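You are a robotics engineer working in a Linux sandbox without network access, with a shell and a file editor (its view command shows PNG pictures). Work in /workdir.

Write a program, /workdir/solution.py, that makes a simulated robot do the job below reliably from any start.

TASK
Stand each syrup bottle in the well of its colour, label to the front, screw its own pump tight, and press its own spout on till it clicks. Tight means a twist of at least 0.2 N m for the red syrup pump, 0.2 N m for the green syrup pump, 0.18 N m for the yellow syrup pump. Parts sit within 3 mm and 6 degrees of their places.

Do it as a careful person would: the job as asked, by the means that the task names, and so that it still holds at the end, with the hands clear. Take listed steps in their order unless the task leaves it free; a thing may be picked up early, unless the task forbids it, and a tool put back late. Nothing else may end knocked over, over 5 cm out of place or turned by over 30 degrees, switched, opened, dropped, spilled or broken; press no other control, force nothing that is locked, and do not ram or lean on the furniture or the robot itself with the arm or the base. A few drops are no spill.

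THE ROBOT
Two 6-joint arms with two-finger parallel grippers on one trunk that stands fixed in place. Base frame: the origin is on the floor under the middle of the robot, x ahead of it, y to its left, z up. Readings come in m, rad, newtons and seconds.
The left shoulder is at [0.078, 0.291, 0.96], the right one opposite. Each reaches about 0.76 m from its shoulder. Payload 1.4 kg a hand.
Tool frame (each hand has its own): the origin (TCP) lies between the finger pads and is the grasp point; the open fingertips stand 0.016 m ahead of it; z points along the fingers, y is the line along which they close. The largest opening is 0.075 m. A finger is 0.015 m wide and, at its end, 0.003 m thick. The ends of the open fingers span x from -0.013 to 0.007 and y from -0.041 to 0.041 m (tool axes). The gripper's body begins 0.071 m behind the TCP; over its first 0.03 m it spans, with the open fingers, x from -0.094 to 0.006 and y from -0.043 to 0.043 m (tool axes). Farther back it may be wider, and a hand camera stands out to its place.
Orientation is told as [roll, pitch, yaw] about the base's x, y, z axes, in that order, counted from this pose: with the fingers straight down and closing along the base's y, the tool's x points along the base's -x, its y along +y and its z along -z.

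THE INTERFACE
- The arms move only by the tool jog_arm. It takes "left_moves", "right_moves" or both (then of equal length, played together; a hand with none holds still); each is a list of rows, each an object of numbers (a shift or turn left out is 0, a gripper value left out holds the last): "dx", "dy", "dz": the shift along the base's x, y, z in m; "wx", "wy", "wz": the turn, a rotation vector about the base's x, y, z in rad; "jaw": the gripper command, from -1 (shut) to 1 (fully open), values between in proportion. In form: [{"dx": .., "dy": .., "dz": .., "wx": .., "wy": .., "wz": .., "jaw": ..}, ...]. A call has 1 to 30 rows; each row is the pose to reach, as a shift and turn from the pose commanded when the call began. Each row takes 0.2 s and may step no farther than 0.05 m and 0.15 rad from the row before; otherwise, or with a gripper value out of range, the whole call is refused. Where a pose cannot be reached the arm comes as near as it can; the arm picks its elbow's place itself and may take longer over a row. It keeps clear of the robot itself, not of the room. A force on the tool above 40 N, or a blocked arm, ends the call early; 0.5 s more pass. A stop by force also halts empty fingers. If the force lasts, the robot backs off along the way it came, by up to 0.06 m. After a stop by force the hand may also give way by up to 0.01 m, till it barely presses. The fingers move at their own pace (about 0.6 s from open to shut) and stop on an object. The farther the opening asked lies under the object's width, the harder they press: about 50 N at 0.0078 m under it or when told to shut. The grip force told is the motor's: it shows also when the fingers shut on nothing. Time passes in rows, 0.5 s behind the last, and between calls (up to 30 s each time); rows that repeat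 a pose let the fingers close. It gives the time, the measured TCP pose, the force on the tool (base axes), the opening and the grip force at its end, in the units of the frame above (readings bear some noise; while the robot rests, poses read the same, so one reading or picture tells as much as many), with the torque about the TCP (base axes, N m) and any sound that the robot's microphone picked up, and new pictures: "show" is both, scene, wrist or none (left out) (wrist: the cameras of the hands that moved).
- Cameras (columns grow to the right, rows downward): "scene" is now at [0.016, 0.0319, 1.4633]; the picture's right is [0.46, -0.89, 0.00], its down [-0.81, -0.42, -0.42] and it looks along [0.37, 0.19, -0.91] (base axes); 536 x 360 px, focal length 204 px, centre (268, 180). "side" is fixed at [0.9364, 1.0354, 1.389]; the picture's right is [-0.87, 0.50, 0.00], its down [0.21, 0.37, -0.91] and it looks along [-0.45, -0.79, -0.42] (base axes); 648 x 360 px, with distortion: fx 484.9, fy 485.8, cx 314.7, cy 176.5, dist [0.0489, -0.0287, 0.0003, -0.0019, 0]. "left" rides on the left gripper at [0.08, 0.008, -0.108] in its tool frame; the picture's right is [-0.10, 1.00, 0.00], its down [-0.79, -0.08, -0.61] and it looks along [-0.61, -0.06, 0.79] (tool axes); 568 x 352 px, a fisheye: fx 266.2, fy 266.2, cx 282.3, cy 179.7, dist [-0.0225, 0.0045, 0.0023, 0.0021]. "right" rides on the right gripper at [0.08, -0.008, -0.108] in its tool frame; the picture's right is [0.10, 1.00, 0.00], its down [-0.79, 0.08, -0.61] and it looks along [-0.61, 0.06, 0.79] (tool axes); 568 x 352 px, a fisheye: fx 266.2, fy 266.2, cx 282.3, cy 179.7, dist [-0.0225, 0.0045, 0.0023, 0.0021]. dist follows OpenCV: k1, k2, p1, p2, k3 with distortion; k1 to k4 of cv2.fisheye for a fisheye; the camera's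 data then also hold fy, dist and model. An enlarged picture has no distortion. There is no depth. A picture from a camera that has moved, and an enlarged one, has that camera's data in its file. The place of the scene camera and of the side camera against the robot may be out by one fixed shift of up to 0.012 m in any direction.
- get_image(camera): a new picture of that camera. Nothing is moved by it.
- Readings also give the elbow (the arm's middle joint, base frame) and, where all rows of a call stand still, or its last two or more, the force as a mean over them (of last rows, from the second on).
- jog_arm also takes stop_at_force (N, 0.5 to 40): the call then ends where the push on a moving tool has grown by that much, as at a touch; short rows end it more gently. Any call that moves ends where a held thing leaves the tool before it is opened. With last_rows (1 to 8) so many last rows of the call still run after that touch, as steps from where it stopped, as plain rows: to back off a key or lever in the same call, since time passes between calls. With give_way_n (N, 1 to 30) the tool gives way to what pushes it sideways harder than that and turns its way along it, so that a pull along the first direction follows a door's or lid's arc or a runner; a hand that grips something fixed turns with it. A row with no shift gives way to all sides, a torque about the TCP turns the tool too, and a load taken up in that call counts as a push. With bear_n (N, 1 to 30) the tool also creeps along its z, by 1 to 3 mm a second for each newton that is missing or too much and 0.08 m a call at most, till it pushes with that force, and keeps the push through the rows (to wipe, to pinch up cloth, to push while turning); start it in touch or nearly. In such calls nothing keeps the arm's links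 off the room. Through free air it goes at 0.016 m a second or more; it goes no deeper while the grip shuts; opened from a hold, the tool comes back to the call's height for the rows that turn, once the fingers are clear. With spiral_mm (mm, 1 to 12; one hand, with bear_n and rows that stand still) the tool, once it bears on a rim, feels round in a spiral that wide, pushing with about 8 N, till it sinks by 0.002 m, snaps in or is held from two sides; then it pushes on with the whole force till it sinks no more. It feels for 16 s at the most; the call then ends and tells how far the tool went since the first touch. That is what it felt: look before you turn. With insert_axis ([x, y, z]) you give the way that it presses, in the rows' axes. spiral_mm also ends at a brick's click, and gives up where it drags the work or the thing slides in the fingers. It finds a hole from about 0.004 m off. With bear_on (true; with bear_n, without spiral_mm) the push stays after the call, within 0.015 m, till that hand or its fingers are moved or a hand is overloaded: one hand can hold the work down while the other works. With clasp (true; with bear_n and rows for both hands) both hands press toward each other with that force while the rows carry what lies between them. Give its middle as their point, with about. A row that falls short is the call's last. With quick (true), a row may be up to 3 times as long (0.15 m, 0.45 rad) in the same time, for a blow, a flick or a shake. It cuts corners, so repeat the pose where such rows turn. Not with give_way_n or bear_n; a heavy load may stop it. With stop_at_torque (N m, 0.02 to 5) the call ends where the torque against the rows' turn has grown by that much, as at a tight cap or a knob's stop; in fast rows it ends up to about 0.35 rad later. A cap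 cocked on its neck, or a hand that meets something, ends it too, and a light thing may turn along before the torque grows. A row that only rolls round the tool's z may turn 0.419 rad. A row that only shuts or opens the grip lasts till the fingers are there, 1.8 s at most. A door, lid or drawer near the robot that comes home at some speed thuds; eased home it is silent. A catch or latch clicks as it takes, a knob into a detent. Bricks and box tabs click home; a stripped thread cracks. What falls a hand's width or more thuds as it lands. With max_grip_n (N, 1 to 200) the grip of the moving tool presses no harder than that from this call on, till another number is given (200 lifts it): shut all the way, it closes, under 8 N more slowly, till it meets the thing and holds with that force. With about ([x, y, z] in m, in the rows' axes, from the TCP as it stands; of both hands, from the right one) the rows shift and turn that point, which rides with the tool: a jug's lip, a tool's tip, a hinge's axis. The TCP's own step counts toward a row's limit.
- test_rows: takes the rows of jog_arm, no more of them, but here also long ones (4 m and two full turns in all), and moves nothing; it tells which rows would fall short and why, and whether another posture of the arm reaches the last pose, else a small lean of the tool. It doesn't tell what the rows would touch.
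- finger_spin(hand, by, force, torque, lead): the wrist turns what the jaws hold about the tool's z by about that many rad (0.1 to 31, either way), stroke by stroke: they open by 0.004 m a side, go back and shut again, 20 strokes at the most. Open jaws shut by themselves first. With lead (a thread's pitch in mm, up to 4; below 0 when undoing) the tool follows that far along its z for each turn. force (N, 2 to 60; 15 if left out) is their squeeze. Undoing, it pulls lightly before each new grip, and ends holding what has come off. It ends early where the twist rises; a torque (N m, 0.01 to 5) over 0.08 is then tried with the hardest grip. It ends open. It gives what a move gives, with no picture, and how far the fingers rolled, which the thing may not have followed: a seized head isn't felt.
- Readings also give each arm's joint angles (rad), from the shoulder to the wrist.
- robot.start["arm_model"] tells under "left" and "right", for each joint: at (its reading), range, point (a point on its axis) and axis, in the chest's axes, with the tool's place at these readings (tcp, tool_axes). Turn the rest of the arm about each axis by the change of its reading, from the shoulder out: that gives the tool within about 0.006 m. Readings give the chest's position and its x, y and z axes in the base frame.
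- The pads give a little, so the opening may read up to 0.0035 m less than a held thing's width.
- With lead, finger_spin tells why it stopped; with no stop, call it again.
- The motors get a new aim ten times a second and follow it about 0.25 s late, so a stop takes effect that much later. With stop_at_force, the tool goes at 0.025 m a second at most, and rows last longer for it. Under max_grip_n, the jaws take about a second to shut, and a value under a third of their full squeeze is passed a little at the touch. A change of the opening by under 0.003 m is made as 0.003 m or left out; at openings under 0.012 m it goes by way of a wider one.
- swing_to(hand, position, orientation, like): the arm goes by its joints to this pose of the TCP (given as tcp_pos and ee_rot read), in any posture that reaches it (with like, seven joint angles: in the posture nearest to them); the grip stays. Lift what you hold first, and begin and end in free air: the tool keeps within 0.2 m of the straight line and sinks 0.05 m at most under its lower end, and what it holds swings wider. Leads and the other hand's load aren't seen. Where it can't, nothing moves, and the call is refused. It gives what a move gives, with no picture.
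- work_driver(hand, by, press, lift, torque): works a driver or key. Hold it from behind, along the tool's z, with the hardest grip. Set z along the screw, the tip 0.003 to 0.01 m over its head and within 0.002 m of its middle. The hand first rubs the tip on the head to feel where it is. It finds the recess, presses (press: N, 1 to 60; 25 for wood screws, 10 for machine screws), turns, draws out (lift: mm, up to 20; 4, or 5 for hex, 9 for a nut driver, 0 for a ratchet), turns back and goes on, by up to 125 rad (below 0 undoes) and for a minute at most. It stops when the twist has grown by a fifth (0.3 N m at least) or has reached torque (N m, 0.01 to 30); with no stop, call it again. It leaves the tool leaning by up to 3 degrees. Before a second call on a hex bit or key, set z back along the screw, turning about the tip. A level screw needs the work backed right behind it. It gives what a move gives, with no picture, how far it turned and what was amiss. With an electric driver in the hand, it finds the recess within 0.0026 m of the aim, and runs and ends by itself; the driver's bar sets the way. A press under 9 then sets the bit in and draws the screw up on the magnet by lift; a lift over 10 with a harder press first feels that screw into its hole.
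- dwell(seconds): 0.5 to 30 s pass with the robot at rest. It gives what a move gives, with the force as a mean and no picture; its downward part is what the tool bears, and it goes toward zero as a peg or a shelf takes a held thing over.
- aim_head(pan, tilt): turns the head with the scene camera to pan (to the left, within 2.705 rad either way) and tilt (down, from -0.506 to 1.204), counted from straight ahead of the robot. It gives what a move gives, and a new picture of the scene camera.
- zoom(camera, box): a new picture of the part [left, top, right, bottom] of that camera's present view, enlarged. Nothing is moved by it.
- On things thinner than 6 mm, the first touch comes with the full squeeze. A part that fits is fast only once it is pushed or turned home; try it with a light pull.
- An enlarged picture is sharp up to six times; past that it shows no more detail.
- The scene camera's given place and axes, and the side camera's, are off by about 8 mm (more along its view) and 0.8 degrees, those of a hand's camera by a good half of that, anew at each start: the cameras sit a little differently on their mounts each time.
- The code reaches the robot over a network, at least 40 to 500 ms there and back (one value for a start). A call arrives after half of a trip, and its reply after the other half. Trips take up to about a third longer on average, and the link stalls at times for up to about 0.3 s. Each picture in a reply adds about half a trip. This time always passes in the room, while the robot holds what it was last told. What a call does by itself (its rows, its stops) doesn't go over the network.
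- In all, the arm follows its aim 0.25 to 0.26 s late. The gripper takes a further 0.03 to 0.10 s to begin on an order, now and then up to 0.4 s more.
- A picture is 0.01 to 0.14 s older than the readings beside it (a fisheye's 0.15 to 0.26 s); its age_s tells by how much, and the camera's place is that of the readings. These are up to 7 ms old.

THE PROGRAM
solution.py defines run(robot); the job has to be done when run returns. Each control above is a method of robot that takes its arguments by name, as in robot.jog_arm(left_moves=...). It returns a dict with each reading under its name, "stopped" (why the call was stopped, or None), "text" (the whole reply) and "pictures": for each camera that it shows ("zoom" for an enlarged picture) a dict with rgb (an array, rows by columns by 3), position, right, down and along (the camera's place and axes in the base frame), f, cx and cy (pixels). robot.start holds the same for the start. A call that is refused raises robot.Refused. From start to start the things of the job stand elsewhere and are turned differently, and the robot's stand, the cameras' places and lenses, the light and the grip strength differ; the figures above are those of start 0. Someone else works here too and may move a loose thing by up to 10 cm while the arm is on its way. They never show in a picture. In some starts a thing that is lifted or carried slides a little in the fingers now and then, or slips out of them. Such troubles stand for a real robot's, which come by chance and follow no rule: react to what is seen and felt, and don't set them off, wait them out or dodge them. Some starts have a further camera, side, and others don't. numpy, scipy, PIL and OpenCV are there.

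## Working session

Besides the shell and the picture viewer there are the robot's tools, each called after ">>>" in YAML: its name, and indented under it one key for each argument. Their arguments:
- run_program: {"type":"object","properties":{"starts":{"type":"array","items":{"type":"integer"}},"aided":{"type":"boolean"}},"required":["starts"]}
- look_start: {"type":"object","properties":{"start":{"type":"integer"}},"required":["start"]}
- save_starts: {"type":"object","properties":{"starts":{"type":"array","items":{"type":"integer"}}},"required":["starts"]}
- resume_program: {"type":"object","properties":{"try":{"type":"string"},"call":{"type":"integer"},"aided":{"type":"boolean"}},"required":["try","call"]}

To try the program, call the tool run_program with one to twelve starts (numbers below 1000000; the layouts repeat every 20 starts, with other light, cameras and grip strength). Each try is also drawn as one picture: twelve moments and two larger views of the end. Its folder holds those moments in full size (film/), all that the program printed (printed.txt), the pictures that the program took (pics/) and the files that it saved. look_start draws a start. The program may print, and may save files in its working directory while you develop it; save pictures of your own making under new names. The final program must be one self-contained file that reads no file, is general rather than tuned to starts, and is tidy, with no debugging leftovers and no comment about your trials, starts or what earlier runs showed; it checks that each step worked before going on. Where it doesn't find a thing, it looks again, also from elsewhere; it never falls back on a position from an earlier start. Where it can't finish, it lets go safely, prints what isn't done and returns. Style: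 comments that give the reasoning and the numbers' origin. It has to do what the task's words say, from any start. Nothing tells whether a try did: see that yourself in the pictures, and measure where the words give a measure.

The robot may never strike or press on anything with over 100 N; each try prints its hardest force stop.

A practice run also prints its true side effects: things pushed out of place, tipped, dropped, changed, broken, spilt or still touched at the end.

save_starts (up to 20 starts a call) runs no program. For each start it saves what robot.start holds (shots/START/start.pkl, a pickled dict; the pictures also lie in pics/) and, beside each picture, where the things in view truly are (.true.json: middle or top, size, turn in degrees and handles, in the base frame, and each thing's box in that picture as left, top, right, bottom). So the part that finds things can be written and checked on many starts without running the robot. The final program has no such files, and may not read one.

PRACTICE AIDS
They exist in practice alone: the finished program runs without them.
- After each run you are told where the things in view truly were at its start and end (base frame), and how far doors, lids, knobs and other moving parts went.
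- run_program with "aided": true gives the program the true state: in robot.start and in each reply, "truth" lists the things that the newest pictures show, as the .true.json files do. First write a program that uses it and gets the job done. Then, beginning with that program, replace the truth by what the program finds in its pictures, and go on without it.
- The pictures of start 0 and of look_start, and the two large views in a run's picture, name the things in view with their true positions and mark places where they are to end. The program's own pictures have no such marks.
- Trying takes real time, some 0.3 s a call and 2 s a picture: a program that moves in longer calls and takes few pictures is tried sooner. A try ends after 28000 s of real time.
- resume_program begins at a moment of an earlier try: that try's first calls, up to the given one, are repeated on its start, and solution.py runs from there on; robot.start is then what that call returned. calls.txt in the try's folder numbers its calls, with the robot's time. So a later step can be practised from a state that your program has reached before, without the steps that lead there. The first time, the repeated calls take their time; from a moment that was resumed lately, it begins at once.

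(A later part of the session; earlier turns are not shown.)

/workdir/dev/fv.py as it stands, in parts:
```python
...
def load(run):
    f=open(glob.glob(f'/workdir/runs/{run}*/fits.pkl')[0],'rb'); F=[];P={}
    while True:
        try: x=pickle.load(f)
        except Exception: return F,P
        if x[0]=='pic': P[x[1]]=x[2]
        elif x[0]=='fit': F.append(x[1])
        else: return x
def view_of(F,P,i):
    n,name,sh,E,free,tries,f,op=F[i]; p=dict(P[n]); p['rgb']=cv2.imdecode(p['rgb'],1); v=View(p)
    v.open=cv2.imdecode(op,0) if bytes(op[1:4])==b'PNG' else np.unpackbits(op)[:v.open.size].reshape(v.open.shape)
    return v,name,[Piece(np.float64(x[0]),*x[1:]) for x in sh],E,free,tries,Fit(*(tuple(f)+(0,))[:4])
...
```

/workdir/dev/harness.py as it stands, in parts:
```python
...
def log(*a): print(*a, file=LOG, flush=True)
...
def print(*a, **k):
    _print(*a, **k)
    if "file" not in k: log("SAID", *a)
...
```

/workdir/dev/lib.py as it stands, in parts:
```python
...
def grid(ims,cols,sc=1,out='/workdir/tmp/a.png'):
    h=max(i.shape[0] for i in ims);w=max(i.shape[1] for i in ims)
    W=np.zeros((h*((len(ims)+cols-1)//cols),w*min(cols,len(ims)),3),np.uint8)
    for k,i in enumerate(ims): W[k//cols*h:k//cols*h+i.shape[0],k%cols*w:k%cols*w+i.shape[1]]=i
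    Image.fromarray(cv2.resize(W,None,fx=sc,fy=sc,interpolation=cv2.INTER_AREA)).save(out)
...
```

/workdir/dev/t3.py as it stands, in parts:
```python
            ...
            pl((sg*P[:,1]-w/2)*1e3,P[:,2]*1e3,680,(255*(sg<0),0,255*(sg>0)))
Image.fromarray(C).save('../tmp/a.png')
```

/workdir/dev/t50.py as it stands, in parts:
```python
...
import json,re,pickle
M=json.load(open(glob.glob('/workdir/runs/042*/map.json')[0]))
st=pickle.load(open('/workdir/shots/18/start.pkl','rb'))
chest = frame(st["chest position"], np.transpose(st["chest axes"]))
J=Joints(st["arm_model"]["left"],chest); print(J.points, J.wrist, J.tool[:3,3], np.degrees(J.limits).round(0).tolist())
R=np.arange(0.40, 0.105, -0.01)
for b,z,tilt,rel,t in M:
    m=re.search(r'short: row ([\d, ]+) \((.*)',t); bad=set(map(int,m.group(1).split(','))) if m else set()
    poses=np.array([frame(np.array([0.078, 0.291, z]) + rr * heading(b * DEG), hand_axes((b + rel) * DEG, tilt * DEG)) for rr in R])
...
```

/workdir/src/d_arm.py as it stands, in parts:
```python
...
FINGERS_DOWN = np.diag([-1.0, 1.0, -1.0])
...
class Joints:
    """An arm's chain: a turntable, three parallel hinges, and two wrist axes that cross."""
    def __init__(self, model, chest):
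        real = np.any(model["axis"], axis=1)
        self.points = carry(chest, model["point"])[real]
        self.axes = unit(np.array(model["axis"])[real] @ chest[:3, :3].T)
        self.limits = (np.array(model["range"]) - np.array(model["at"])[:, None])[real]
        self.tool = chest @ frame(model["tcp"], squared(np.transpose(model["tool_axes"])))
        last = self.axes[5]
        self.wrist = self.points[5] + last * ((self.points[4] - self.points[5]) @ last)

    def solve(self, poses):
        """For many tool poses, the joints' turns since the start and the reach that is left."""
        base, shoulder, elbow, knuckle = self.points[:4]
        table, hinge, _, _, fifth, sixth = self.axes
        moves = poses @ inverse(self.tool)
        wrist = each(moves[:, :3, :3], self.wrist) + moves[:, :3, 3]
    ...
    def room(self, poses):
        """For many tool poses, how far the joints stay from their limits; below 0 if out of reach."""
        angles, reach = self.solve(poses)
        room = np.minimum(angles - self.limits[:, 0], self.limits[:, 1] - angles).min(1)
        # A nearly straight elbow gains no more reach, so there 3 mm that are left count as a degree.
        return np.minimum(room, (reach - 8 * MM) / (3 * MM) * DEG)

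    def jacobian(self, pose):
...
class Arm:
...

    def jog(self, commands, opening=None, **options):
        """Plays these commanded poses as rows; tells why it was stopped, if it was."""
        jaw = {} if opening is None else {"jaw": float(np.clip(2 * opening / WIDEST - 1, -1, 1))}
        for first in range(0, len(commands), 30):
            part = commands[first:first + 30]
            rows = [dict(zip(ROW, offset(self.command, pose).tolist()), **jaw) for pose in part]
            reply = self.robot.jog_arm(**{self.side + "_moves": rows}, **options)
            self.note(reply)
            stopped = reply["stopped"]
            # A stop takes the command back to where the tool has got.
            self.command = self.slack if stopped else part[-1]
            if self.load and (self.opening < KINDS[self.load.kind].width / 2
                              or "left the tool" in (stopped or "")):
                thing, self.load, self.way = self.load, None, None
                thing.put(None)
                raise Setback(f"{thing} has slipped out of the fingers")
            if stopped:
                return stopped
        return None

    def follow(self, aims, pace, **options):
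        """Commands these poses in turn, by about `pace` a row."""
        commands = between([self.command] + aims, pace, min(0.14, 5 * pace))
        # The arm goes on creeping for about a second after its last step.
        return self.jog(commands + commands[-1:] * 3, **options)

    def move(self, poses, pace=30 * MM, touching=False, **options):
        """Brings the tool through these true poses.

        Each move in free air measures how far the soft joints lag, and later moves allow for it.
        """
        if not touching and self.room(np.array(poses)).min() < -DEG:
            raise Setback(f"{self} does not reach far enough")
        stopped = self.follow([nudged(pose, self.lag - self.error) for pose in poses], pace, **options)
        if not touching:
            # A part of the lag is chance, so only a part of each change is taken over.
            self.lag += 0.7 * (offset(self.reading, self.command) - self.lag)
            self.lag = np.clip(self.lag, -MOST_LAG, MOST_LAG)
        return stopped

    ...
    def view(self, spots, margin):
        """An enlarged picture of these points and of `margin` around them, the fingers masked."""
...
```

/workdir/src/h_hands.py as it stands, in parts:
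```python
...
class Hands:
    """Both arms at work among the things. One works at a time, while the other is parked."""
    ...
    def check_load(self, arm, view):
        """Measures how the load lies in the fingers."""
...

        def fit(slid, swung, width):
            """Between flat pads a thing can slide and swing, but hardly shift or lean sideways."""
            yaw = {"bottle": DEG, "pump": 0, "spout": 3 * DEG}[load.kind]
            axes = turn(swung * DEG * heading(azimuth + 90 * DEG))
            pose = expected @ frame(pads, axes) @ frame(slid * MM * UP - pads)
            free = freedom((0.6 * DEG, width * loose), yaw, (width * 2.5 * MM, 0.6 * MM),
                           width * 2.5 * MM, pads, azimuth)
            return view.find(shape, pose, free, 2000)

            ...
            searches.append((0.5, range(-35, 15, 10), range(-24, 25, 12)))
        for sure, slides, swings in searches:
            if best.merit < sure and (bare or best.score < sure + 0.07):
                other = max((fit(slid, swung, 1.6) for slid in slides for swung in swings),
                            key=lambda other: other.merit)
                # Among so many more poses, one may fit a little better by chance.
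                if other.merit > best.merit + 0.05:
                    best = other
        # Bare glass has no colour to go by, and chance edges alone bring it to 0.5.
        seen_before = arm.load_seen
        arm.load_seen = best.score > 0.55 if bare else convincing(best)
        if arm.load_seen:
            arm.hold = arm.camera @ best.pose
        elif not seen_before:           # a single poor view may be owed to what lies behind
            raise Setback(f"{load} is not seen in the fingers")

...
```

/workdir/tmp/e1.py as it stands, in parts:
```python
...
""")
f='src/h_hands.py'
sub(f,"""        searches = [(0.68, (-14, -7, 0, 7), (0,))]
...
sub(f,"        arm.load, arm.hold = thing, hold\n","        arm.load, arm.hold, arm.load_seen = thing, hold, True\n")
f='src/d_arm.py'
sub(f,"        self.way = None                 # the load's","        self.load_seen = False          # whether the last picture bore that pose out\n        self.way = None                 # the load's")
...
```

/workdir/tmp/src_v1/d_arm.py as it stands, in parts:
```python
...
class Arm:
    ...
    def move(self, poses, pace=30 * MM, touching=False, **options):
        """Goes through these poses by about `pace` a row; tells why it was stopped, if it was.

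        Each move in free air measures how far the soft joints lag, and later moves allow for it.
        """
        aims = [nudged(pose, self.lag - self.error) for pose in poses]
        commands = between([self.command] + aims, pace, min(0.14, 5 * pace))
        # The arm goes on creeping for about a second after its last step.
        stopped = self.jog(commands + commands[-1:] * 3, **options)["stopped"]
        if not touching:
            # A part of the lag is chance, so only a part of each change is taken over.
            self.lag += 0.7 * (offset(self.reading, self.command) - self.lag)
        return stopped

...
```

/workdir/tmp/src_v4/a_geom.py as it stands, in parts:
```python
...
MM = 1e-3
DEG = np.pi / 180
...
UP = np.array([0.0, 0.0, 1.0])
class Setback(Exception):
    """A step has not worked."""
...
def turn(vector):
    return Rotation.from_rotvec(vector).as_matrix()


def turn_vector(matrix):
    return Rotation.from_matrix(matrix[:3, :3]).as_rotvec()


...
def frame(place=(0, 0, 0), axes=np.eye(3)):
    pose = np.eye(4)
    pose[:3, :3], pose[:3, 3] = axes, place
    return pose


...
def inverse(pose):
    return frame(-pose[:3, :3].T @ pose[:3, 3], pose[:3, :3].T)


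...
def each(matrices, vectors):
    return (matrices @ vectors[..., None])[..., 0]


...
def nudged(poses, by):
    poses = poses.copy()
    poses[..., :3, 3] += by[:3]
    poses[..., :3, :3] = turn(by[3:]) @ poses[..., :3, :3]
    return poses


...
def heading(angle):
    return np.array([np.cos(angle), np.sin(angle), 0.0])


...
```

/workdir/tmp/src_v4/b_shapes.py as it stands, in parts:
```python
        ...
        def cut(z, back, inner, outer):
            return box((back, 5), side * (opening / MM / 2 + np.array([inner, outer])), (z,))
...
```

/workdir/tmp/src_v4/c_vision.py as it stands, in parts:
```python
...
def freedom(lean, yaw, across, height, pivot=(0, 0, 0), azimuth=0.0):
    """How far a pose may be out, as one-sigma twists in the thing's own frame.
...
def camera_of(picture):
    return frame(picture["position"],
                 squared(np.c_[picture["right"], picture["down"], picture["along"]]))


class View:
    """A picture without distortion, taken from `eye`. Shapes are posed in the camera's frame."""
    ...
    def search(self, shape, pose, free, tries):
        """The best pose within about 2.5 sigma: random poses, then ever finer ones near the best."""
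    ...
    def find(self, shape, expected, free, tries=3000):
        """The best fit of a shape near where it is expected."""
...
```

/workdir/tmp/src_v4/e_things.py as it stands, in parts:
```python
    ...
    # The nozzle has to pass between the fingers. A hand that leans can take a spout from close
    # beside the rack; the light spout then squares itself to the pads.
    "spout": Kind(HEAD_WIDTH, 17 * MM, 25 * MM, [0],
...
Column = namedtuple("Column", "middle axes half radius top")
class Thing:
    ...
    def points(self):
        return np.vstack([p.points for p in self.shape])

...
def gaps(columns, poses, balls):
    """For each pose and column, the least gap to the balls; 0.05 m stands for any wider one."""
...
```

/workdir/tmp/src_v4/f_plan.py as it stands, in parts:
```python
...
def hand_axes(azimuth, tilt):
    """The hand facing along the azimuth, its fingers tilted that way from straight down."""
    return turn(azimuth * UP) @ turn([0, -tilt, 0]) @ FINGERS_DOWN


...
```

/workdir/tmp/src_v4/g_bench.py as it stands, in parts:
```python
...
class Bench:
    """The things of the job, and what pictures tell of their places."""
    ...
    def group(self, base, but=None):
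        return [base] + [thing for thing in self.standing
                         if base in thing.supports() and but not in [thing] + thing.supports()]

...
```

```bash
cd /workdir/dev; cat > t51.py <<'P'
from lib import *
import json,re,pickle
M=json.load(open(glob.glob('/workdir/runs/042*/map.json')[0]))
st=pickle.load(open('/workdir/shots/18/start.pkl','rb'))
chest = frame(st["chest position"], np.transpose(st["chest axes"]))
J=Joints(st["arm_model"]["left"],chest)
R=np.arange(0.40, 0.105, -0.01); P=[];B=[];T=[]
for b,z,tilt,rel,t in M:
    m=re.search(r'short: row ([\d, ]+) \((.*)',t); bad=set(map(int,m.group(1).split(','))) if m else set()
    poses=np.array([frame(np.array([0.078, 0.291, z]) + rr * heading(b * DEG), hand_axes((b + rel) * DEG, tilt * DEG)) for rr in R])
    room=J.room(poses)
    for k in range(len(R)):
        if room[k]>0: P.append(poses[k]);B.append(k+1 in bad);T.append((b,z,tilt,rel,R[k]))
        if k+1 in bad and room[k]>0: break
P=np.array(P);B=np.array(B);T=np.array(T); print(len(B),B.sum())
cam=each(P[:,:3,:3],np.array([.08,0,-.108]))+P[:,:3,3]
import matplotlib; matplotlib.use('Agg'); import matplotlib.pyplot as plt
f,a=plt.subplots(1,3,figsize=(15,5)); far=cam[:,1]<0.17
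rad=np.hypot(cam[:,0]-.06,cam[:,1]-.3)
a[0].plot(*cam[far&~B][:,[0,2]].T,'g.',ms=3);a[0].plot(*cam[far&B][:,[0,2]].T,'rx'); a[0].grid()
a[1].plot(rad[~far&~B],cam[~far&~B,2],'g.',ms=3);a[1].plot(rad[~far&B],cam[~far&B,2],'rx'); a[1].grid()
a[2].plot(*P[~B][:,:2,3].T,'g.',ms=3);a[2].plot(*P[B][:,:2,3].T,'rx'); a[2].grid()
plt.tight_layout();plt.savefig('../tmp/a.png',dpi=80)
pickle.dump((P,B,T),open('../tmp/map.pkl','wb'))
P
python3 t51.py
```

```text
5639 142Traceback (most recent call last):
  File "/workdir/dev/t51.py", line 17, in <module>
    import matplotlib; matplotlib.use('Agg'); import matplotlib.pyplot as plt
    ^^^^^^^^^^^^^^^^^
ModuleNotFoundError: No module named 'matplotlib'
```

```bash
cd /workdir/dev; python3 - <<'P'
s=open('t51.py').read()
i=s.index('import matplotlib'); j=s.index('pickle.dump')
s=s[:i]+'''far=cam[:,1]<0.17; rad=np.hypot(cam[:,0]-.06,cam[:,1]-.3)
def plot(pts,bad,lo,hi):
    im=np.full((450,450,3),255,np.uint8); f=lambda p:(int((p[0]-lo[0])/(hi[0]-lo[0])*450),int(450-(p[1]-lo[1])/(hi[1]-lo[1])*450))
    for x in np.arange(np.ceil(lo[0]*20)/20,hi[0],.05): cv2.line(im,f((x,lo[1])),f((x,hi[1])),(220,)*3); cv2.putText(im,'%.2f'%x,(f((x,0))[0],445),0,.35,(0,0,0))
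    for y in np.arange(np.ceil(lo[1]*20)/20,hi[1],.05): cv2.line(im,f((lo[0],y)),f((hi[0],y)),(220,)*3); cv2.putText(im,'%.2f'%y,(0,f((0,y))[1]),0,.35,(0,0,0))
    for p in pts[~bad]: cv2.circle(im,f(p),1,(0,160,0))
    for p in pts[bad]: cv2.circle(im,f(p),3,(255,0,0),-1)
    return im
grid([plot(cam[far][:,[0,2]],B[far],(0,.7),(.45,1.25)),plot(np.c_[rad,cam[:,2]][~far],B[~far],(0,.7),(.45,1.25)),plot(cam[cam[:,2]<.95][:,:2],B[cam[:,2]<.95],(-.05,-.2),(.5,.65))],3)
'''+s[j:]
open('t51.py','w').write(s)
P
python3 t51.py
```

```text
5639 142
```

View /workdir/tmp/a.png

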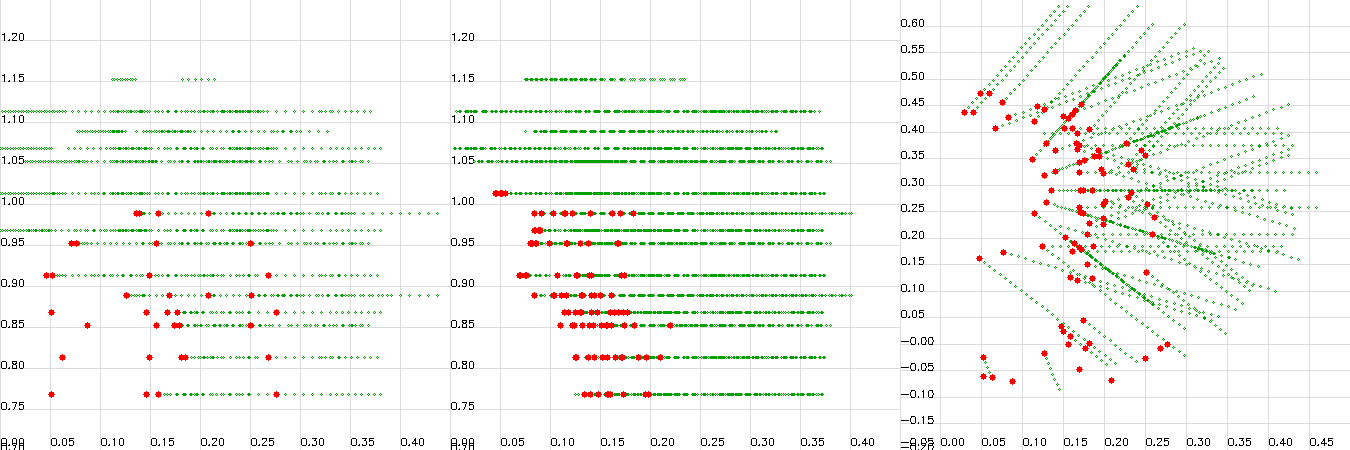

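```bash
cd /workdir/dev; cat > t52.py <<'P'
from lib import *
from scipy.optimize import differential_evolution
P,B,T=pickle.load(open('../tmp/map.pkl','rb'))
keep=(T[:,0]>-75)|(P[:,0,3]>0.16); P,B,T=P[keep],B[keep],T[keep]
balls=np.array([[0,0,0,45],[80,0,-108,30],[-45,0,-95,60]])*MM
S=balls[:,:3]@P[:,:3,:3].transpose(0,2,1)+P[:,None,:3,3]
def clear(p):
    r1,z1,r2,z2,x3,z3=p
    a=np.maximum(np.hypot(S[...,0]-.06,abs(S[...,1])-.3)-r1,S[...,2]-z1)
    b=np.maximum(np.hypot(S[...,0],S[...,1])-r2,S[...,2]-z2)
    c=np.maximum(np.maximum(S[...,0]-x3,abs(S[...,1])-.35),S[...,2]-z3)
    return (np.minimum(np.minimum(a,b),c)-balls[:,3]).min(1)
def cost(p):
    c=clear(p); return 8*np.clip(c[B]+.01,0,.03).sum()+np.clip(-c[~B],0,.03).sum()
r=differential_evolution(cost,[(0,.2),(.8,1.2),(0,.3),(.8,1.3),(0,.25),(.7,1.1)],seed=1,maxiter=80,tol=1e-4); print(r.x,r.fun)
c=clear(r.x); print((c[B]>0).sum(),(c[~B]<0).sum(),(c[~B]<-.03).sum(),B.sum())
for k in np.flatnonzero(B&(c>0.0)): print(T[k],'%.3f'%c[k],P[k,:3,3],S[k,1])
P
python3 t52.py
```

```text
[0.068  0.9935 0.1616 0.8678 0.1551 0.8588] 8.897911669375384
32 190 3 140
[-50.     0.76  10.   -60.     0.23] 0.001 [0.2258 0.1148 0.76  ] [0.2592 0.2065 0.8525]
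[-50.     0.76  30.   -60.     0.22] 0.007 [0.2194 0.1225 0.76  ] [0.2616 0.2383 0.8135]
[-50.     0.76  50.   -60.     0.2 ] 0.006 [0.2066 0.1378 0.76  ] [0.2524 0.2639 0.7681]
[-25.     0.76  30.    60.     0.23] 0.000 [0.2865 0.1938 0.76  ] [0.1855 0.1231 0.8135]
[  0.     0.76  30.   -60.     0.15] 0.009 [0.228 0.291 0.76 ] [0.1664 0.3978 0.8135]
[ 0.    0.76 30.   60.    0.17] 0.001 [0.248 0.291 0.76 ] [0.1864 0.1842 0.8135]
[  0.     0.86  50.   -60.     0.15] 0.021 [0.228 0.291 0.86 ] [0.1609 0.4072 0.8681]
[ 30.     0.76  10.   -60.     0.18] 0.034 [0.2339 0.381  0.76  ] [0.1494 0.4298 0.8525]
[ 30.     0.76  30.   -60.     0.18] 0.011 [0.2339 0.381  0.76  ] [0.1271 0.4426 0.8135]
[30.    0.76 30.    0.    0.25] 0.003 [0.2945 0.416  0.76  ] [0.1877 0.3544 0.8135]
[ 60.     0.76 -20.   -60.     0.15] 0.013 [0.153  0.4209 0.76  ] [0.1148 0.4209 0.8888]
[ 60.     0.76 -20.     0.     0.14] 0.000 [0.148  0.4122 0.76  ] [0.1289 0.3791 0.8888]
[ 60.     0.76 -20.    60.     0.17] 0.025 [0.163  0.4382 0.76  ] [0.1821 0.4051 0.8888]
[ 60.     0.76  10.   -60.     0.19] 0.046 [0.173  0.4555 0.76  ] [0.0755 0.4555 0.8525]
[60.    0.76 10.    0.    0.27] 0.060 [0.213  0.5248 0.76  ] [0.1642 0.4404 0.8525]
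[60.    0.76 10.   60.    0.2 ] 0.042 [0.178  0.4642 0.76  ] [0.2268 0.3797 0.8525]
[ 60.     0.76  30.   -60.     0.21] 0.063 [0.183  0.4729 0.76  ] [0.0597 0.4729 0.8135]
[60.    0.76 30.    0.    0.31] 0.073 [0.233  0.5595 0.76  ] [0.1714 0.4527 0.8135]
[60.    0.76 30.   60.    0.21] 0.055 [0.183  0.4729 0.76  ] [0.2446 0.3661 0.8135]
[ 60.     0.76  50.   -60.     0.21] 0.062 [0.183  0.4729 0.76  ] [0.0488 0.4729 0.7681]
[60.    0.76 50.    0.    0.29] 0.046 [0.223  0.5421 0.76  ] [0.1559 0.426  0.7681]
[60.    0.76 50.   60.    0.21] 0.025 [0.183  0.4729 0.76  ] [0.2501 0.3567 0.7681]
[ 60.     0.86 -20.   -60.     0.18] 0.037 [0.168  0.4469 0.86  ] [0.1298 0.4469 0.9888]
[ 60.     0.86 -20.     0.     0.15] 0.017 [0.153  0.4209 0.86  ] [0.1339 0.3878 0.9888]
[ 60.     0.86 -20.    60.     0.18] 0.052 [0.168  0.4469 0.86  ] [0.1871 0.4138 0.9888]
[ 60.     0.86  10.   -60.     0.17] 0.040 [0.163  0.4382 0.86  ] [0.0655 0.4382 0.9525]
[60.    0.86 10.   60.    0.18] 0.052 [0.168  0.4469 0.86  ] [0.2168 0.3624 0.9525]
[ 60.     0.86  30.   -60.     0.17] 0.039 [0.163  0.4382 0.86  ] [0.0397 0.4382 0.9135]
[60.    0.86 30.   60.    0.18] 0.045 [0.168  0.4469 0.86  ] [0.2296 0.3401 0.9135]
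[ 60.     0.86  50.   -60.     0.17] 0.022 [0.163  0.4382 0.86  ] [0.0288 0.4382 0.8681]
[60.    0.86 50.    0.    0.3 ] 0.055 [0.228  0.5508 0.86  ] [0.1609 0.4346 0.8681]
[60.    0.86 50.   60.    0.18] 0.037 [0.168  0.4469 0.86  ] [0.2351 0.3307 0.8681]
```

```bash
cd /workdir/dev; cat > t52.py <<'P'
from lib import *
from scipy.optimize import differential_evolution
P,B,T=pickle.load(open('../tmp/map.pkl','rb'))
keep=(T[:,0]>-75)|(P[:,0,3]>0.16); P,B,T=P[keep],B[keep],T[keep]
pts=np.array([[0,0,0],[80,0,-108],[-45,0,-95]])*MM
S=pts@P[:,:3,:3].transpose(0,2,1)+P[:,None,:3,3]
def clear(p):
    r1,z1,x3,z3,e0,e2=p
    a=np.maximum(np.hypot(S[...,0]-.06,abs(S[...,1])-.3)-r1,S[...,2]-z1)
    c=np.maximum(S[...,0]-x3,S[...,2]-z3)
    return (np.minimum(a,c)-[e0,0.03,e2]).min(1)
def cost(p):
    c=clear(p); return 20*np.clip(c[B]+.005,0,.03).sum()+np.clip(-c[~B],0,.03).sum()
r=differential_evolution(cost,[(0,.2),(.8,1.2),(0,.25),(.7,1.1),(0,.08),(0,.08)],seed=1,maxiter=80,tol=1e-4); print(r.x,r.fun)
for p in (r.x,(.075,1.0,.16,.87,.045,.06)):
    c=clear(p); print((c[B]>0).sum(),(c[B]>.006).sum(),(c[~B]<0).sum(),(c[~B]<-.03).sum(),B.sum())
    for k in np.flatnonzero(B&(c>0.006)): print(T[k],'%.3f'%c[k],P[k,:3,3],S[k,1])
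P
python3 t52.py
```

```text
[0.0643 0.9885 0.1605 0.8431 0.0318 0.0647] 5.787030652483532
1 0 400 69 140
2 0 554 144 140
```

```bash
cd /workdir/dev; python3 - <<'P'
import json,glob,re,collections
M=json.load(open(glob.glob('/workdir/runs/042*/map.json')[0]))
c=collections.Counter()
v=[]
for *_,t in M:
    m=re.search(r'\(row \d+: ([^;]*); short by ([\d.]+) m and ([\d.]+) rad',t)
    if m: c[m.group(1)]+=1; v.append((float(m.group(2)),float(m.group(3))))
print(c); print(sorted(v)[:30]); print(sorted(x for x in v if x[1]<0.03)[:20])
P
```

```text
Counter({"the arm would meet the robot's body": 135, 'joint 4 at its end (1 is at the shoulder)': 99, 'joint 3 at its end (1 is at the shoulder)': 3, 'joint 6 at its end (1 is at the shoulder)': 1, 'joint 4, 6 at its end (1 is at the shoulder)': 1})
[(0.003, 0.017), (0.003, 0.017), (0.004, 0.0), (0.004, 0.0), (0.004, 0.0), (0.004, 0.0), (0.004, 0.0), (0.004, 0.0), (0.004, 0.0), (0.004, 0.0), (0.004, 0.0), (0.004, 0.0), (0.004, 0.0), (0.004, 0.0), (0.004, 0.0), (0.004, 0.0), (0.004, 0.017), (0.005, 0.0), (0.005, 0.0), (0.005, 0.0), (0.005, 0.0), (0.005, 0.0), (0.005, 0.0), (0.005, 0.0), (0.005, 0.0), (0.005, 0.0), (0.005, 0.0), (0.005, 0.0), (0.005, 0.0), (0.005, 0.0)]
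[(0.003, 0.017), (0.003, 0.017), (0.004, 0.0), (0.004, 0.0), (0.004, 0.0), (0.004, 0.0), (0.004, 0.0), (0.004, 0.0), (0.004, 0.0), (0.004, 0.0), (0.004, 0.0), (0.004, 0.0), (0.004, 0.0), (0.004, 0.0), (0.004, 0.0), (0.004, 0.0), (0.004, 0.017), (0.005, 0.0), (0.005, 0.0), (0.005, 0.0)]
```

```bash
cd /workdir; ls dev; cat dev/x21.py | head -50; grep -l "def adopt\|resume" dev/*.py
```

```text
ba.py
base.py
build.sh
d1.py
d2.py
d3.py
d4.py
d5.py
d6.py
dims.py
e1.py
e2.py
e3.py
e4.py
e5.py
ed.py
fd.py
fv.py
fv2.py
gb1.py
gb2.py
gb3.py
gba.py
harness.py
kin.py
lib.py
look.py
mont.py
rb.py
reach.py
rect.py
seg.sh
slides.py
summ.py
summ2.py
t1.py
t10.py
t11.py
t12.py
t13.py
t14.py
t15.py
t16.py
t2.py
t20.py
t21.py
t22.py
t23.py
t24.py
t3.py
t30.py
t31.py
t32.py
t33.py
t34.py
t35.py
t36.py
t37.py
t38.py
t4.py
t40.py
t41.py
t42.py
t5.py
t50.py
t51.py
t52.py
t6.py
t7.py
t8.py
t9.py
v0.py
wells.py
wl.py
x1.py
x10.py
x11.py
x12.py
x13.py
x2.py
x20.py
x21.py
x22.py
x3.py
x4.py
x5.py
x6.py
x7.py
x8.py
x9.py
def experiment(robot):
    job = Job(robot); hands, bench = job.hands, job.bench
    hands.calibrate(hands.arms[0]); hands.park(hands.arms[0]); hands.park(hands.arms[1])
    job.wide = View(robot.aim_head(pan=0.2, tilt=1.0)["pictures"]["scene"]); job.survey()
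    stand = bench.stand; arm = hands.arms[0]
    for colour in sorted(COLOURS, key=lambda c: -np.linalg.norm((stand.pose @ well(c))[:2, 3] - arm.base[:2])):
        bottle = bench.parts["bottle", colour]
        try: leg = next_leg([arm], bottle, bench.goals(bottle), [], bench.columns(bottle)); break
        except Setback: pass
    hands.pick_up(arm, bottle, leg.grip); rest = leg.rest
    def hand(corner, lean, inset, depth):
        foot = corner * BOTTLE_WIDTH / 2
        leaning = turn(lean * DEG * unit(np.cross(UP, corner)))
        return (rest.pose @ frame(foot - corner * inset * MM + (WELL_DEPTH - depth * MM) * UP, leaning) @ frame(-foot) @ inverse(arm.hold))
    def ease(corner):
        poses = np.array([hand(corner, 13, -3, 6), hand(corner, 13, 15, -28)])
        gap = gaps(hands.bench.columns(), poses, hand_balls(arm.opening)).min()
        return (min(arm.room(poses).min() / (10 * DEG), gap / (10 * MM), 1) - 0.1 * corner @ heading(azimuth_of(inverse(arm.hold))))
    corners = sorted(box((-1, 1), (-1, 1), (0,)), key=ease, reverse=True)
    corners = corners[:1] + [corner for corner in corners[1:] if ease(corner) > 0.3]
    hands.draw_near(arm, stand, hand(corners[0], 13, 15, -28), raised(rest.pose, WELL_DEPTH)[:3, 3])
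    V = {"A": ([(13, 3.5, 1), (13, -4, 7)], [(13, -4, 13)], [(6, -4, 18)], [(0, 0, 24)], [(0, 0, 33)]),
         "B": ([(13, 3.5, 1), (13, -8, 6)], [(13, -8, 14)], [(6, -8, 19)], [(1, -4, 24)], [(0, 0, 33)]),
         "C": ([(13, 3.5, 2), (13, -11, 6)], [(13, -11, 14)], [(6, -11, 19)], [(1, -6, 24)], [(0, 0, 33)])}
    def where(corner):
        c = carry(inverse(rest.pose) @ arm.load_pose, corner * BOTTLE_WIDTH / 2)
        return np.r_[(BOTTLE_WIDTH / 2 - c[:2] * corner[:2]), WELL_DEPTH - c[2]] / MM
    r = np.linalg.norm(rest.pose[:2, 3] - arm.base[:2])
    for ci, corner in enumerate(corners[:3]):
        for name in V:
            s0 = np.array(TRUTH["syrup stand"]["centre"])
            for station in ((13, 15, -22), (13, 15, -10), (13, 8.5, -3)):
                arm.move([hand(corner, *station)], 3 * MM, stop_at_force=12); hands.look(arm, stand)
            bottle.seat = stand; txt = str(where(corner).round(0)); F = []; hold = arm.hold
            for k, stages in enumerate(V[name]):
                stop = arm.move([hand(corner, *stage) for stage in stages], 1.5 * MM, True, stop_at_force=12)
                F.append("%.0f/%.0f" % (np.hypot(*arm.force[:2]), arm.force[2]))
                if k == 1 or stop or k == 4:
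                    error = arm.error
                    with contextlib.suppress(Setback): hands.look(arm, stand)
                    arm.hold = hold; txt += str(where(corner).round(0)); arm.error = error
                if stop: break
            t = TRUTH[f"{colour} syrup bottle"]
            log("RES", "r%.0f" % (r * 1e3), ci, "%.1f" % (corner @ heading(azimuth_of(inverse(arm.hold)))), name, "IN" if t["centre"][2] < 0.807 else "OUT", " ".join(txt.split()), " ".join(F), ((np.array(TRUTH["syrup stand"]["centre"]) - s0)[:2] * 1e3).round(0))
            hands.lift(arm)
dev/x10.py
dev/x12.py
dev/x6.py
dev/x8.py
dev/x9.py
```

```bash
cd /workdir; cat > tmp/e3.py <<'E'
import sys; sys.path.insert(0,'/workdir/dev'); from ed import *
f='src/d_arm.py'
sub(f,'''        self.wrist = self.points[5] + last * ((self.points[4] - self.points[5]) @ last)
''','''        self.wrist = self.points[5] + last * ((self.points[4] - self.points[5]) @ last)
        # The robot's own body is a beam across its front and a drum under the shoulder, and the
        # hand is three balls. These sizes cover the poses that test_rows refuses.
        self.body = [Column(np.zeros(2), np.eye(2), np.array([0.16, 1]), 0, 0.845),
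                     Column(self.points[0, :2], np.eye(2), np.full(2, 0.065), 0.065, 0.99)]
        self.hand = np.array([(0, 0, 0, 35), (80, 0, -108, 35), (-45, 0, -95, 68)]) * MM
''')
sub(f,'''        # A nearly straight elbow gains no more reach, so there 3 mm that are left count as a degree.
        return np.minimum(room, (reach - 8 * MM) / (3 * MM) * DEG)
''','''        # Near full stretch 3 mm that are left count as a degree, and near the body 2 mm.
        return np.min([room, (reach - 8 * MM) / (3 * MM) * DEG,
                       gaps(self.body, poses, self.hand).min(1) / (2 * MM) * DEG], axis=0)
''')
sub(f,'''    def jog(self, commands, opening=None, **options):
        """Plays these commanded poses as rows; tells why it was stopped, if it was."""''','''    def jog(self, commands, opening=None, touching=False, **options):
        """Plays these commanded poses as rows; tells whether they were cut short."""''')
sub(f,'''            stopped = reply["stopped"]
            # A stop takes the command back to where the tool has got.
            self.command = self.slack if stopped else part[-1]
''','''            stopped, short = reply["stopped"] or "", "out of reach" in reply["text"]
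            # Either takes the command back to where the tool has got.
            self.command = self.slack if stopped or short else part[-1]
''')
sub(f,'''"left the tool" in (stopped or "")):''','''"left the tool" in stopped):''')
sub(f,'''            if stopped:
                return stopped
        return None
''','''            if short and not touching:
                raise Setback(f"{self} does not reach far enough")
            if stopped or short:
                return True
        return False
''')
sub(f,'''        stopped = self.follow([nudged(pose, self.lag - self.error) for pose in poses], pace, **options)
''','''        aims = [nudged(pose, self.lag - self.error) for pose in poses]
        stopped = self.follow(aims, pace, touching=touching, **options)
''')
f='src/h_hands.py'
cut(f,"        def fit(slid, swung, width):","        # Bare glass has no colour to go by",'''        # Between flat pads a thing can slide and swing, and a spout's low head can also cock.
        yaw, cock = {"bottle": (1, 0.6), "pump": (0, 0.6), "spout": (3, 1.5)}[load.kind]

        def fit(slid, swung, cocked, width):
            axes = turn(azimuth * UP) @ turn(np.radians([cocked, swung, 0])) @ turn(-azimuth * UP)
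            pose = expected @ frame(pads, axes) @ frame(slid * MM * UP - pads)
            free = freedom((width * cock * DEG, width * loose), yaw * DEG,
                           (width * 2.5 * MM, 0.6 * MM), width * 2.5 * MM, pads, azimuth)
            return view.find(shape, pose, free, 2000)

        best = fit(0, 0, 0, 1)
        searches = [(0.68, (-14, -7, 0, 7), (0,), (0,))]
        if load.kind == "spout":
            searches = [(0.68, (-6, 0, 6), (0,), (-8, 0, 8))]
        elif bare and load.seat:        # with neither label nor foot in view, any slide would fit
            searches = []
        elif load.kind == "bottle":     # only that is long enough to slide far and still be held
            searches.append((0.5, range(-35, 15, 10), range(-24, 25, 12), (0,)))
        for sure, *shifts in searches:
            if best.merit < sure and (bare or best.score < sure + 0.07):
                other = max((fit(*shift, 1.6) for shift in itertools.product(*shifts)),
                            key=lambda other: other.merit)
                # Among so many more poses, one may fit a little better by chance.
                if other.merit > best.merit + 0.05:
                    best = other
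''')
f='src/e_things.py'
sub(f,"beside the rack; the light spout then squares itself to the pads.","beside the rack.")
E
python3 tmp/e3.py; cd dev; cat > t53.py <<'P'
# replays check_load on recorded pictures of one carry
from fv import *
run,colour=sys.argv[1:3]; F,P=load(run); idx=[i for i,f in enumerate(F) if f[1]==f'check_ the {colour} spout']
class A: pass
arm=A(); h=Hands.__new__(Hands); h.bench=Bench(); arm.load=h.bench.parts['spout',colour]; arm.camera=np.eye(4); arm.load_seen=True; arm.load_pose=np.eye(4)
st=pickle.load(open('/workdir/shots/18/start.pkl','rb')); pic=st['pictures']['left']
rd=frame(st['left_tcp_pos'],Rotation.from_euler('xyz',st['left_ee_rot']).as_matrix()@FINGERS_DOWN); arm.camera=inverse(rd)@camera_of(pic)
ims=[]; last=[]
_f=View.find
def ff(s,*a): r=_f(s,*a); last.append(r); return r
View.find=ff
for k,i in enumerate(idx[:int(sys.argv[3])]):
    v,name,sh,E,free,tries,f=view_of(F,P,i)
    if k==0: arm.hold=arm.camera@E; h0=arm.hold
    last.clear()
    try: h.check_load(arm,v)
    except Setback as e: print(e)
    d=inverse(h0)@arm.hold; b=max(last,key=lambda r:r.merit)
    print(i,len(last),'%.2f %.2f (was %.2f)'%(b.score,b.merit,f.merit),(d[:3,3]*1e3).round(1),(turn_vector(d)/DEG).round(1))
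P
python3 t53.py 039_start105 red 12; python3 t53.py 039_start101 yellow 6; python3 t53.py 039_start108 yellow 12
```

```text
492 10 0.73 0.81 (was 0.41) [-1.1  3.7  0.6] [13.8 -0.1 -0.9]
497 10 0.50 0.66 (was 0.34) [-1.1  3.7  0.6] [13.7 -0.5 -1.2]
503 1 0.67 0.74 (was 0.33) [-0.8  3.6  0.5] [13.7 -0.2 -1.1]
509 1 0.66 0.75 (was 0.34) [-0.9  3.6  0.5] [13.6 -0.2 -1. ]
515 1 0.71 0.77 (was 0.29) [-0.7  3.6  0.4] [13.6 -0.2 -1. ]
521 1 0.71 0.79 (was 0.31) [-1.   3.6  0.5] [13.7 -0.1 -1. ]
526 1 0.71 0.77 (was 0.40) [-0.1  3.6  0.2] [13.6 -0.2 -0.9]
531 1 0.83 0.89 (was 0.24) [-0.9  3.6  0.4] [13.5 -0.2 -1. ]
536 1 0.62 0.74 (was 0.37) [-0.2  3.6  0.2] [13.5 -0.3 -0.9]
542 1 0.63 0.75 (was 0.33) [-0.8  3.5  0.3] [13.2 -0.2 -1.1]
548 1 0.69 0.76 (was 0.37) [-1.1  3.4  0.4] [13.1 -0.1 -1.2]
554 1 0.89 0.86 (was 0.32) [-0.5  3.5  0.2] [13.2 -0.1 -1. ]
628 1 1.00 0.91 (was 0.46) [-0.5  2.5  0.7] [ 9.2 -0.1  0.4]
633 1 0.81 0.85 (was 0.53) [-0.4  2.4  0.7] [ 9.1 -0.3  0.3]
639 1 0.69 0.80 (was 0.46) [-0.4  2.4  0.7] [ 9.  -0.3  0.2]
645 1 0.70 0.81 (was 0.44) [-0.6  2.5  0.8] [ 9.1 -0.1  0.3]
650 1 0.51 0.69 (was 0.46) [-0.3  2.5  0.7] [ 9.  -0.2  0.2]
655 1 1.00 0.98 (was 0.64) [-0.2  2.5  0.6] [ 9.  -0.1  0.5]
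561 1 0.82 0.88 (was 0.88) [-1.   0.3  1.1] [-0.  -0.  -0.2]
562 1 0.93 0.94 (was 0.94) [-0.8  0.4  1. ] [-0.   0.  -0.1]
572 10 0.03 0.26 (was 0.76) [-0.8  0.4  1. ] [-0.   0.  -0.1]
the yellow spout is not seen in the fingers
573 10 0.26 0.34 (was 0.89) [-0.8  0.4  1. ] [-0.   0.  -0.1]
the yellow spout is not seen in the fingers
575 10 0.29 0.36 (was 0.95) [-0.8  0.4  1. ] [-0.   0.  -0.1]
the yellow spout is not seen in the fingers
577 10 0.26 0.37 (was 0.96) [-0.8  0.4  1. ] [-0.   0.  -0.1]
579 10 0.48 0.48 (was 0.97) [-2.8 -1.3  2.2] [-9.   9.  -5.6]
581 10 0.50 0.52 (was 0.99) [-4.3 -0.6  2.6] [-9.   9.6 -6.9]
583 10 0.44 0.49 (was 0.95) [-4.7 -0.3  2.7] [-9.4  9.9 -6.5]
585 10 0.49 0.49 (was 0.97) [-3.7 -0.9  2.4] [-9.6  9.5 -6.7]
587 10 0.44 0.47 (was 0.85) [-5.8 -3.7  3.3] [-19.8  11.2  -7.4]
589 10 0.61 0.55 (was 0.87) [-4.6 -5.8  3.3] [-21.4  10.7  -9.6]
```

```bash
cd /workdir; python3 - <<'P'
import re,glob,collections,numpy as np
for f in sorted(glob.glob('runs/03[79]_*/log.txt')):
    L=open(f).read().split('\n')
    for i,l in enumerate(L):
        if l.startswith('SLID'):
            n=l.split()[1]; fits=[re.search(r'score (\S+) shown \S+ m (\S+)',x).groups() for x in L[max(0,i-32):i] if f' {n} check' in x]
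            best=max(fits,key=lambda x:float(x[1])); print(f[5:17],' '.join(l.split())[5:90],len(fits),'first',fits[0],'best',best)
P
```

```text
037_start41/ #728 the red spout [ 0.39 1.19 -0.4 ] [-2.89 4.64 -1.12] 5 first ('0.45', '0.35') best ('0.47', '0.37')
037_start42/ #754 the green spout [ 0.96 -0.84 2.92] [-1.48 0.92 0.23] 5 first ('0.57', '0.64') best ('0.58', '0.66')
037_start44/ #101 the yellow bottle [ -1.26 0.24 -14.06] [ 0.64 -0.9 0.34] 1 first ('1.00', '0.62') best ('1.00', '0.62')
037_start46/ #124 the red bottle [-4.03 0.11 -4.36] [ 0.21 0.21 -0.25] 1 first ('1.00', '0.72') best ('1.00', '0.72')
037_start55/ #71 the green bottle [ -0.52 0.13 -17.12] [ 0.02 -1.41 0.06] 1 first ('1.00', '0.63') best ('1.00', '0.63')
037_start58/ #60 the red bottle [ 0.1 -0.41 16.42] [4.23 0.24 0.15] 5 first ('0.61', '0.48') best ('0.63', '0.56')
037_start58/ #67 the red bottle [ 0.03 -0.26 -16.7 ] [-4.23 -0.09 -0.08] 30 first ('0.47', '0.42') best ('0.67', '0.51')
037_start58/ #112 the green bottle [ -0.24 0.2 -20.88] [1.83 0.48 0.46] 5 first ('0.83', '0.50') best ('0.84', '0.65')
037_start58/ #187 the red bottle [-0.37 -0.05 -3.12] [-0.06 -2.88 -0.08] 30 first ('0.75', '0.46') best ('0.76', '0.47')
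037_start58/ #218 the red bottle [ -0.08 -0.13 -23.11] [-0.31 -0.46 -0.16] 30 first ('0.57', '0.34') best ('0.56', '0.48')
037_start58/ #351 the green pump [ 2.97 -0.1 -1.29] [0.42 0.07 0. ] 1 first ('0.66', '0.72') best ('0.66', '0.72')
037_start58/ #996 the yellow spout [1.09 0.29 3.08] [ 1.67 2.11 -0.87] 1 first ('0.96', '0.82') best ('0.96', '0.82')
037_start58/ #1161 the green spout [-0.19 -0.62 1.66] [ 8.8 -6.91 5.14] 5 first ('0.45', '0.38') best ('0.60', '0.48')
037_start79/ #115 the yellow bottle [-4.11 0.03 -5.2 ] [ 0.16 -2.18 0.69] 1 first ('1.00', '0.78') best ('1.00', '0.78')
037_start79/ #531 the red pump [ 0.06 0.18 -6.01] [-0.03 0.18 0. ] 5 first ('0.47', '0.43') best ('0.44', '0.45')
037_start79/ #535 the red pump [-2.3 -0.44 0.39] [-1.12 8.48 -0. ] 1 first ('0.93', '0.74') best ('0.93', '0.74')
037_start79/ #801 the green spout [ 4.36 -0.53 4.95] [-0.52 -2.14 3.67] 1 first ('0.54', '0.69') best ('0.54', '0.69')
037_start79/ #803 the green spout [-3.19 0.75 -0.25] [-0.33 -0.67 -0.76] 1 first ('0.94', '0.89') best ('0.94', '0.89')
039_start101 #744 the red spout [-2.41 -1.96 3.14] [ 4.96 -5.43 -1.33] 1 first ('0.95', '0.91') best ('0.95', '0.91')
039_start103 #70 the green bottle [-1.78 0.11 -2.86] [ 0.23 -0.91 0.32] 1 first ('1.00', '0.85') best ('1.00', '0.85')
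039_start103 #105 the yellow bottle [ -1.38 0.24 -14.85] [ 0.53 1.45 -0.26] 1 first ('1.00', '0.61') best ('1.00', '0.61')
039_start105 #68 the green bottle [ 0.86 -0.06 -15.88] [-0.82 0.39 -1.4 ] 1 first ('1.00', '0.65') best ('1.00', '0.65')
039_start105 #91 the green bottle [ -0.28 -0.07 -13.39] [-0.16 -1.49 0.04] 1 first ('1.00', '0.68') best ('1.00', '0.68')
039_start105 #756 the red spout [-5.86 1.17 2.56] [ 0.48 0.85 -1.25] 5 first ('0.39', '0.41') best ('0.53', '0.52')
039_start105 #760 the red spout [-0.84 0.49 3.95] [ 0.2 -0.51 2.07] 5 first ('0.43', '0.33') best ('0.43', '0.33')
039_start105 #772 the red spout [-1.1 0.12 -3.3 ] [ 0.19 0.6 -0.77] 5 first ('0.45', '0.37') best ('0.45', '0.40')
039_start105 #774 the red spout [-1.01 -0.31 7.45] [-0.02 -2.76 0.12] 5 first ('0.26', '0.33') best ('0.40', '0.43')
039_start105 #778 the red spout [-0.59 0.59 -6.83] [ 0.2 0.06 -0.39] 5 first ('0.42', '0.32') best ('0.39', '0.34')
039_start105 #891 the yellow spout [ 1.77 -0.01 3.17] [ 0.38 -0.96 0.2 ] 1 first ('0.77', '0.85') best ('0.77', '0.85')
039_start108 #817 the yellow spout [0.29 0.2 0.19] [0.02 0.03 4.15] 1 first ('0.79', '0.85') best ('0.79', '0.85')
039_start109 #33 the red bottle [-2.4 0.02 -3.23] [-0.18 -2.18 -0.11] 1 first ('1.00', '0.76') best ('1.00', '0.76')
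039_start109 #556 the red pump [ 1.59 -0.5 3.81] [-0.41 -0.09 -0. ] 1 first ('0.69', '0.71') best ('0.69', '0.71')
039_start114 #1150 the yellow spout [-0.07 2.05 -3.32] [-0.19 -3.17 1.3 ] 5 first ('0.48', '0.41') best ('0.48', '0.41')
039_start115 #733 the yellow spout [-3.76 -0.07 -1.64] [-0.46 0.49 -0.19] 1 first ('0.85', '0.87') best ('0.85', '0.87')
039_start115 #755 the yellow spout [-0.32 -0.29 0.43] [ 0.1 -0.05 -6.72] 1 first ('0.67', '0.80') best ('0.67', '0.80')
039_start115 #759 the yellow spout [ 0.07 -0.1 -0.03] [0.12 0.04 4.7 ] 1 first ('0.89', '0.89') best ('0.89', '0.89')
039_start117 #32 the yellow bottle [ 0.21 -0.67 4.8 ] [4.31 0.99 0.49] 30 first ('0.56', '0.43') best ('0.57', '0.44')
039_start117 #947 the green spout [-2.38 1.92 -0.84] [-0.34 0.25 -1.66] 1 first ('0.68', '0.76') best ('0.68', '0.76')
039_start118 #31 the red bottle [-0.05 -1.74 2.48] [-0.33 -0.36 0.21] 5 first ('0.73', '0.50') best ('0.73', '0.50')
039_start118 #33 the red bottle [ 0.04 -1.96 -4.64] [-0.5 0.17 0.19] 30 first ('0.58', '0.42') best ('0.60', '0.43')
039_start118 #910 the yellow spout [ 0.16 -0.08 0.05] [ 0.03 -0.16 4.01] 1 first ('0.73', '0.80') best ('0.73', '0.80')
039_start119 #764 the red spout [ 0.19 -0.08 0.2 ] [3.77 0.31 2.42] 1 first ('0.92', '0.82') best ('0.92', '0.82')
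```

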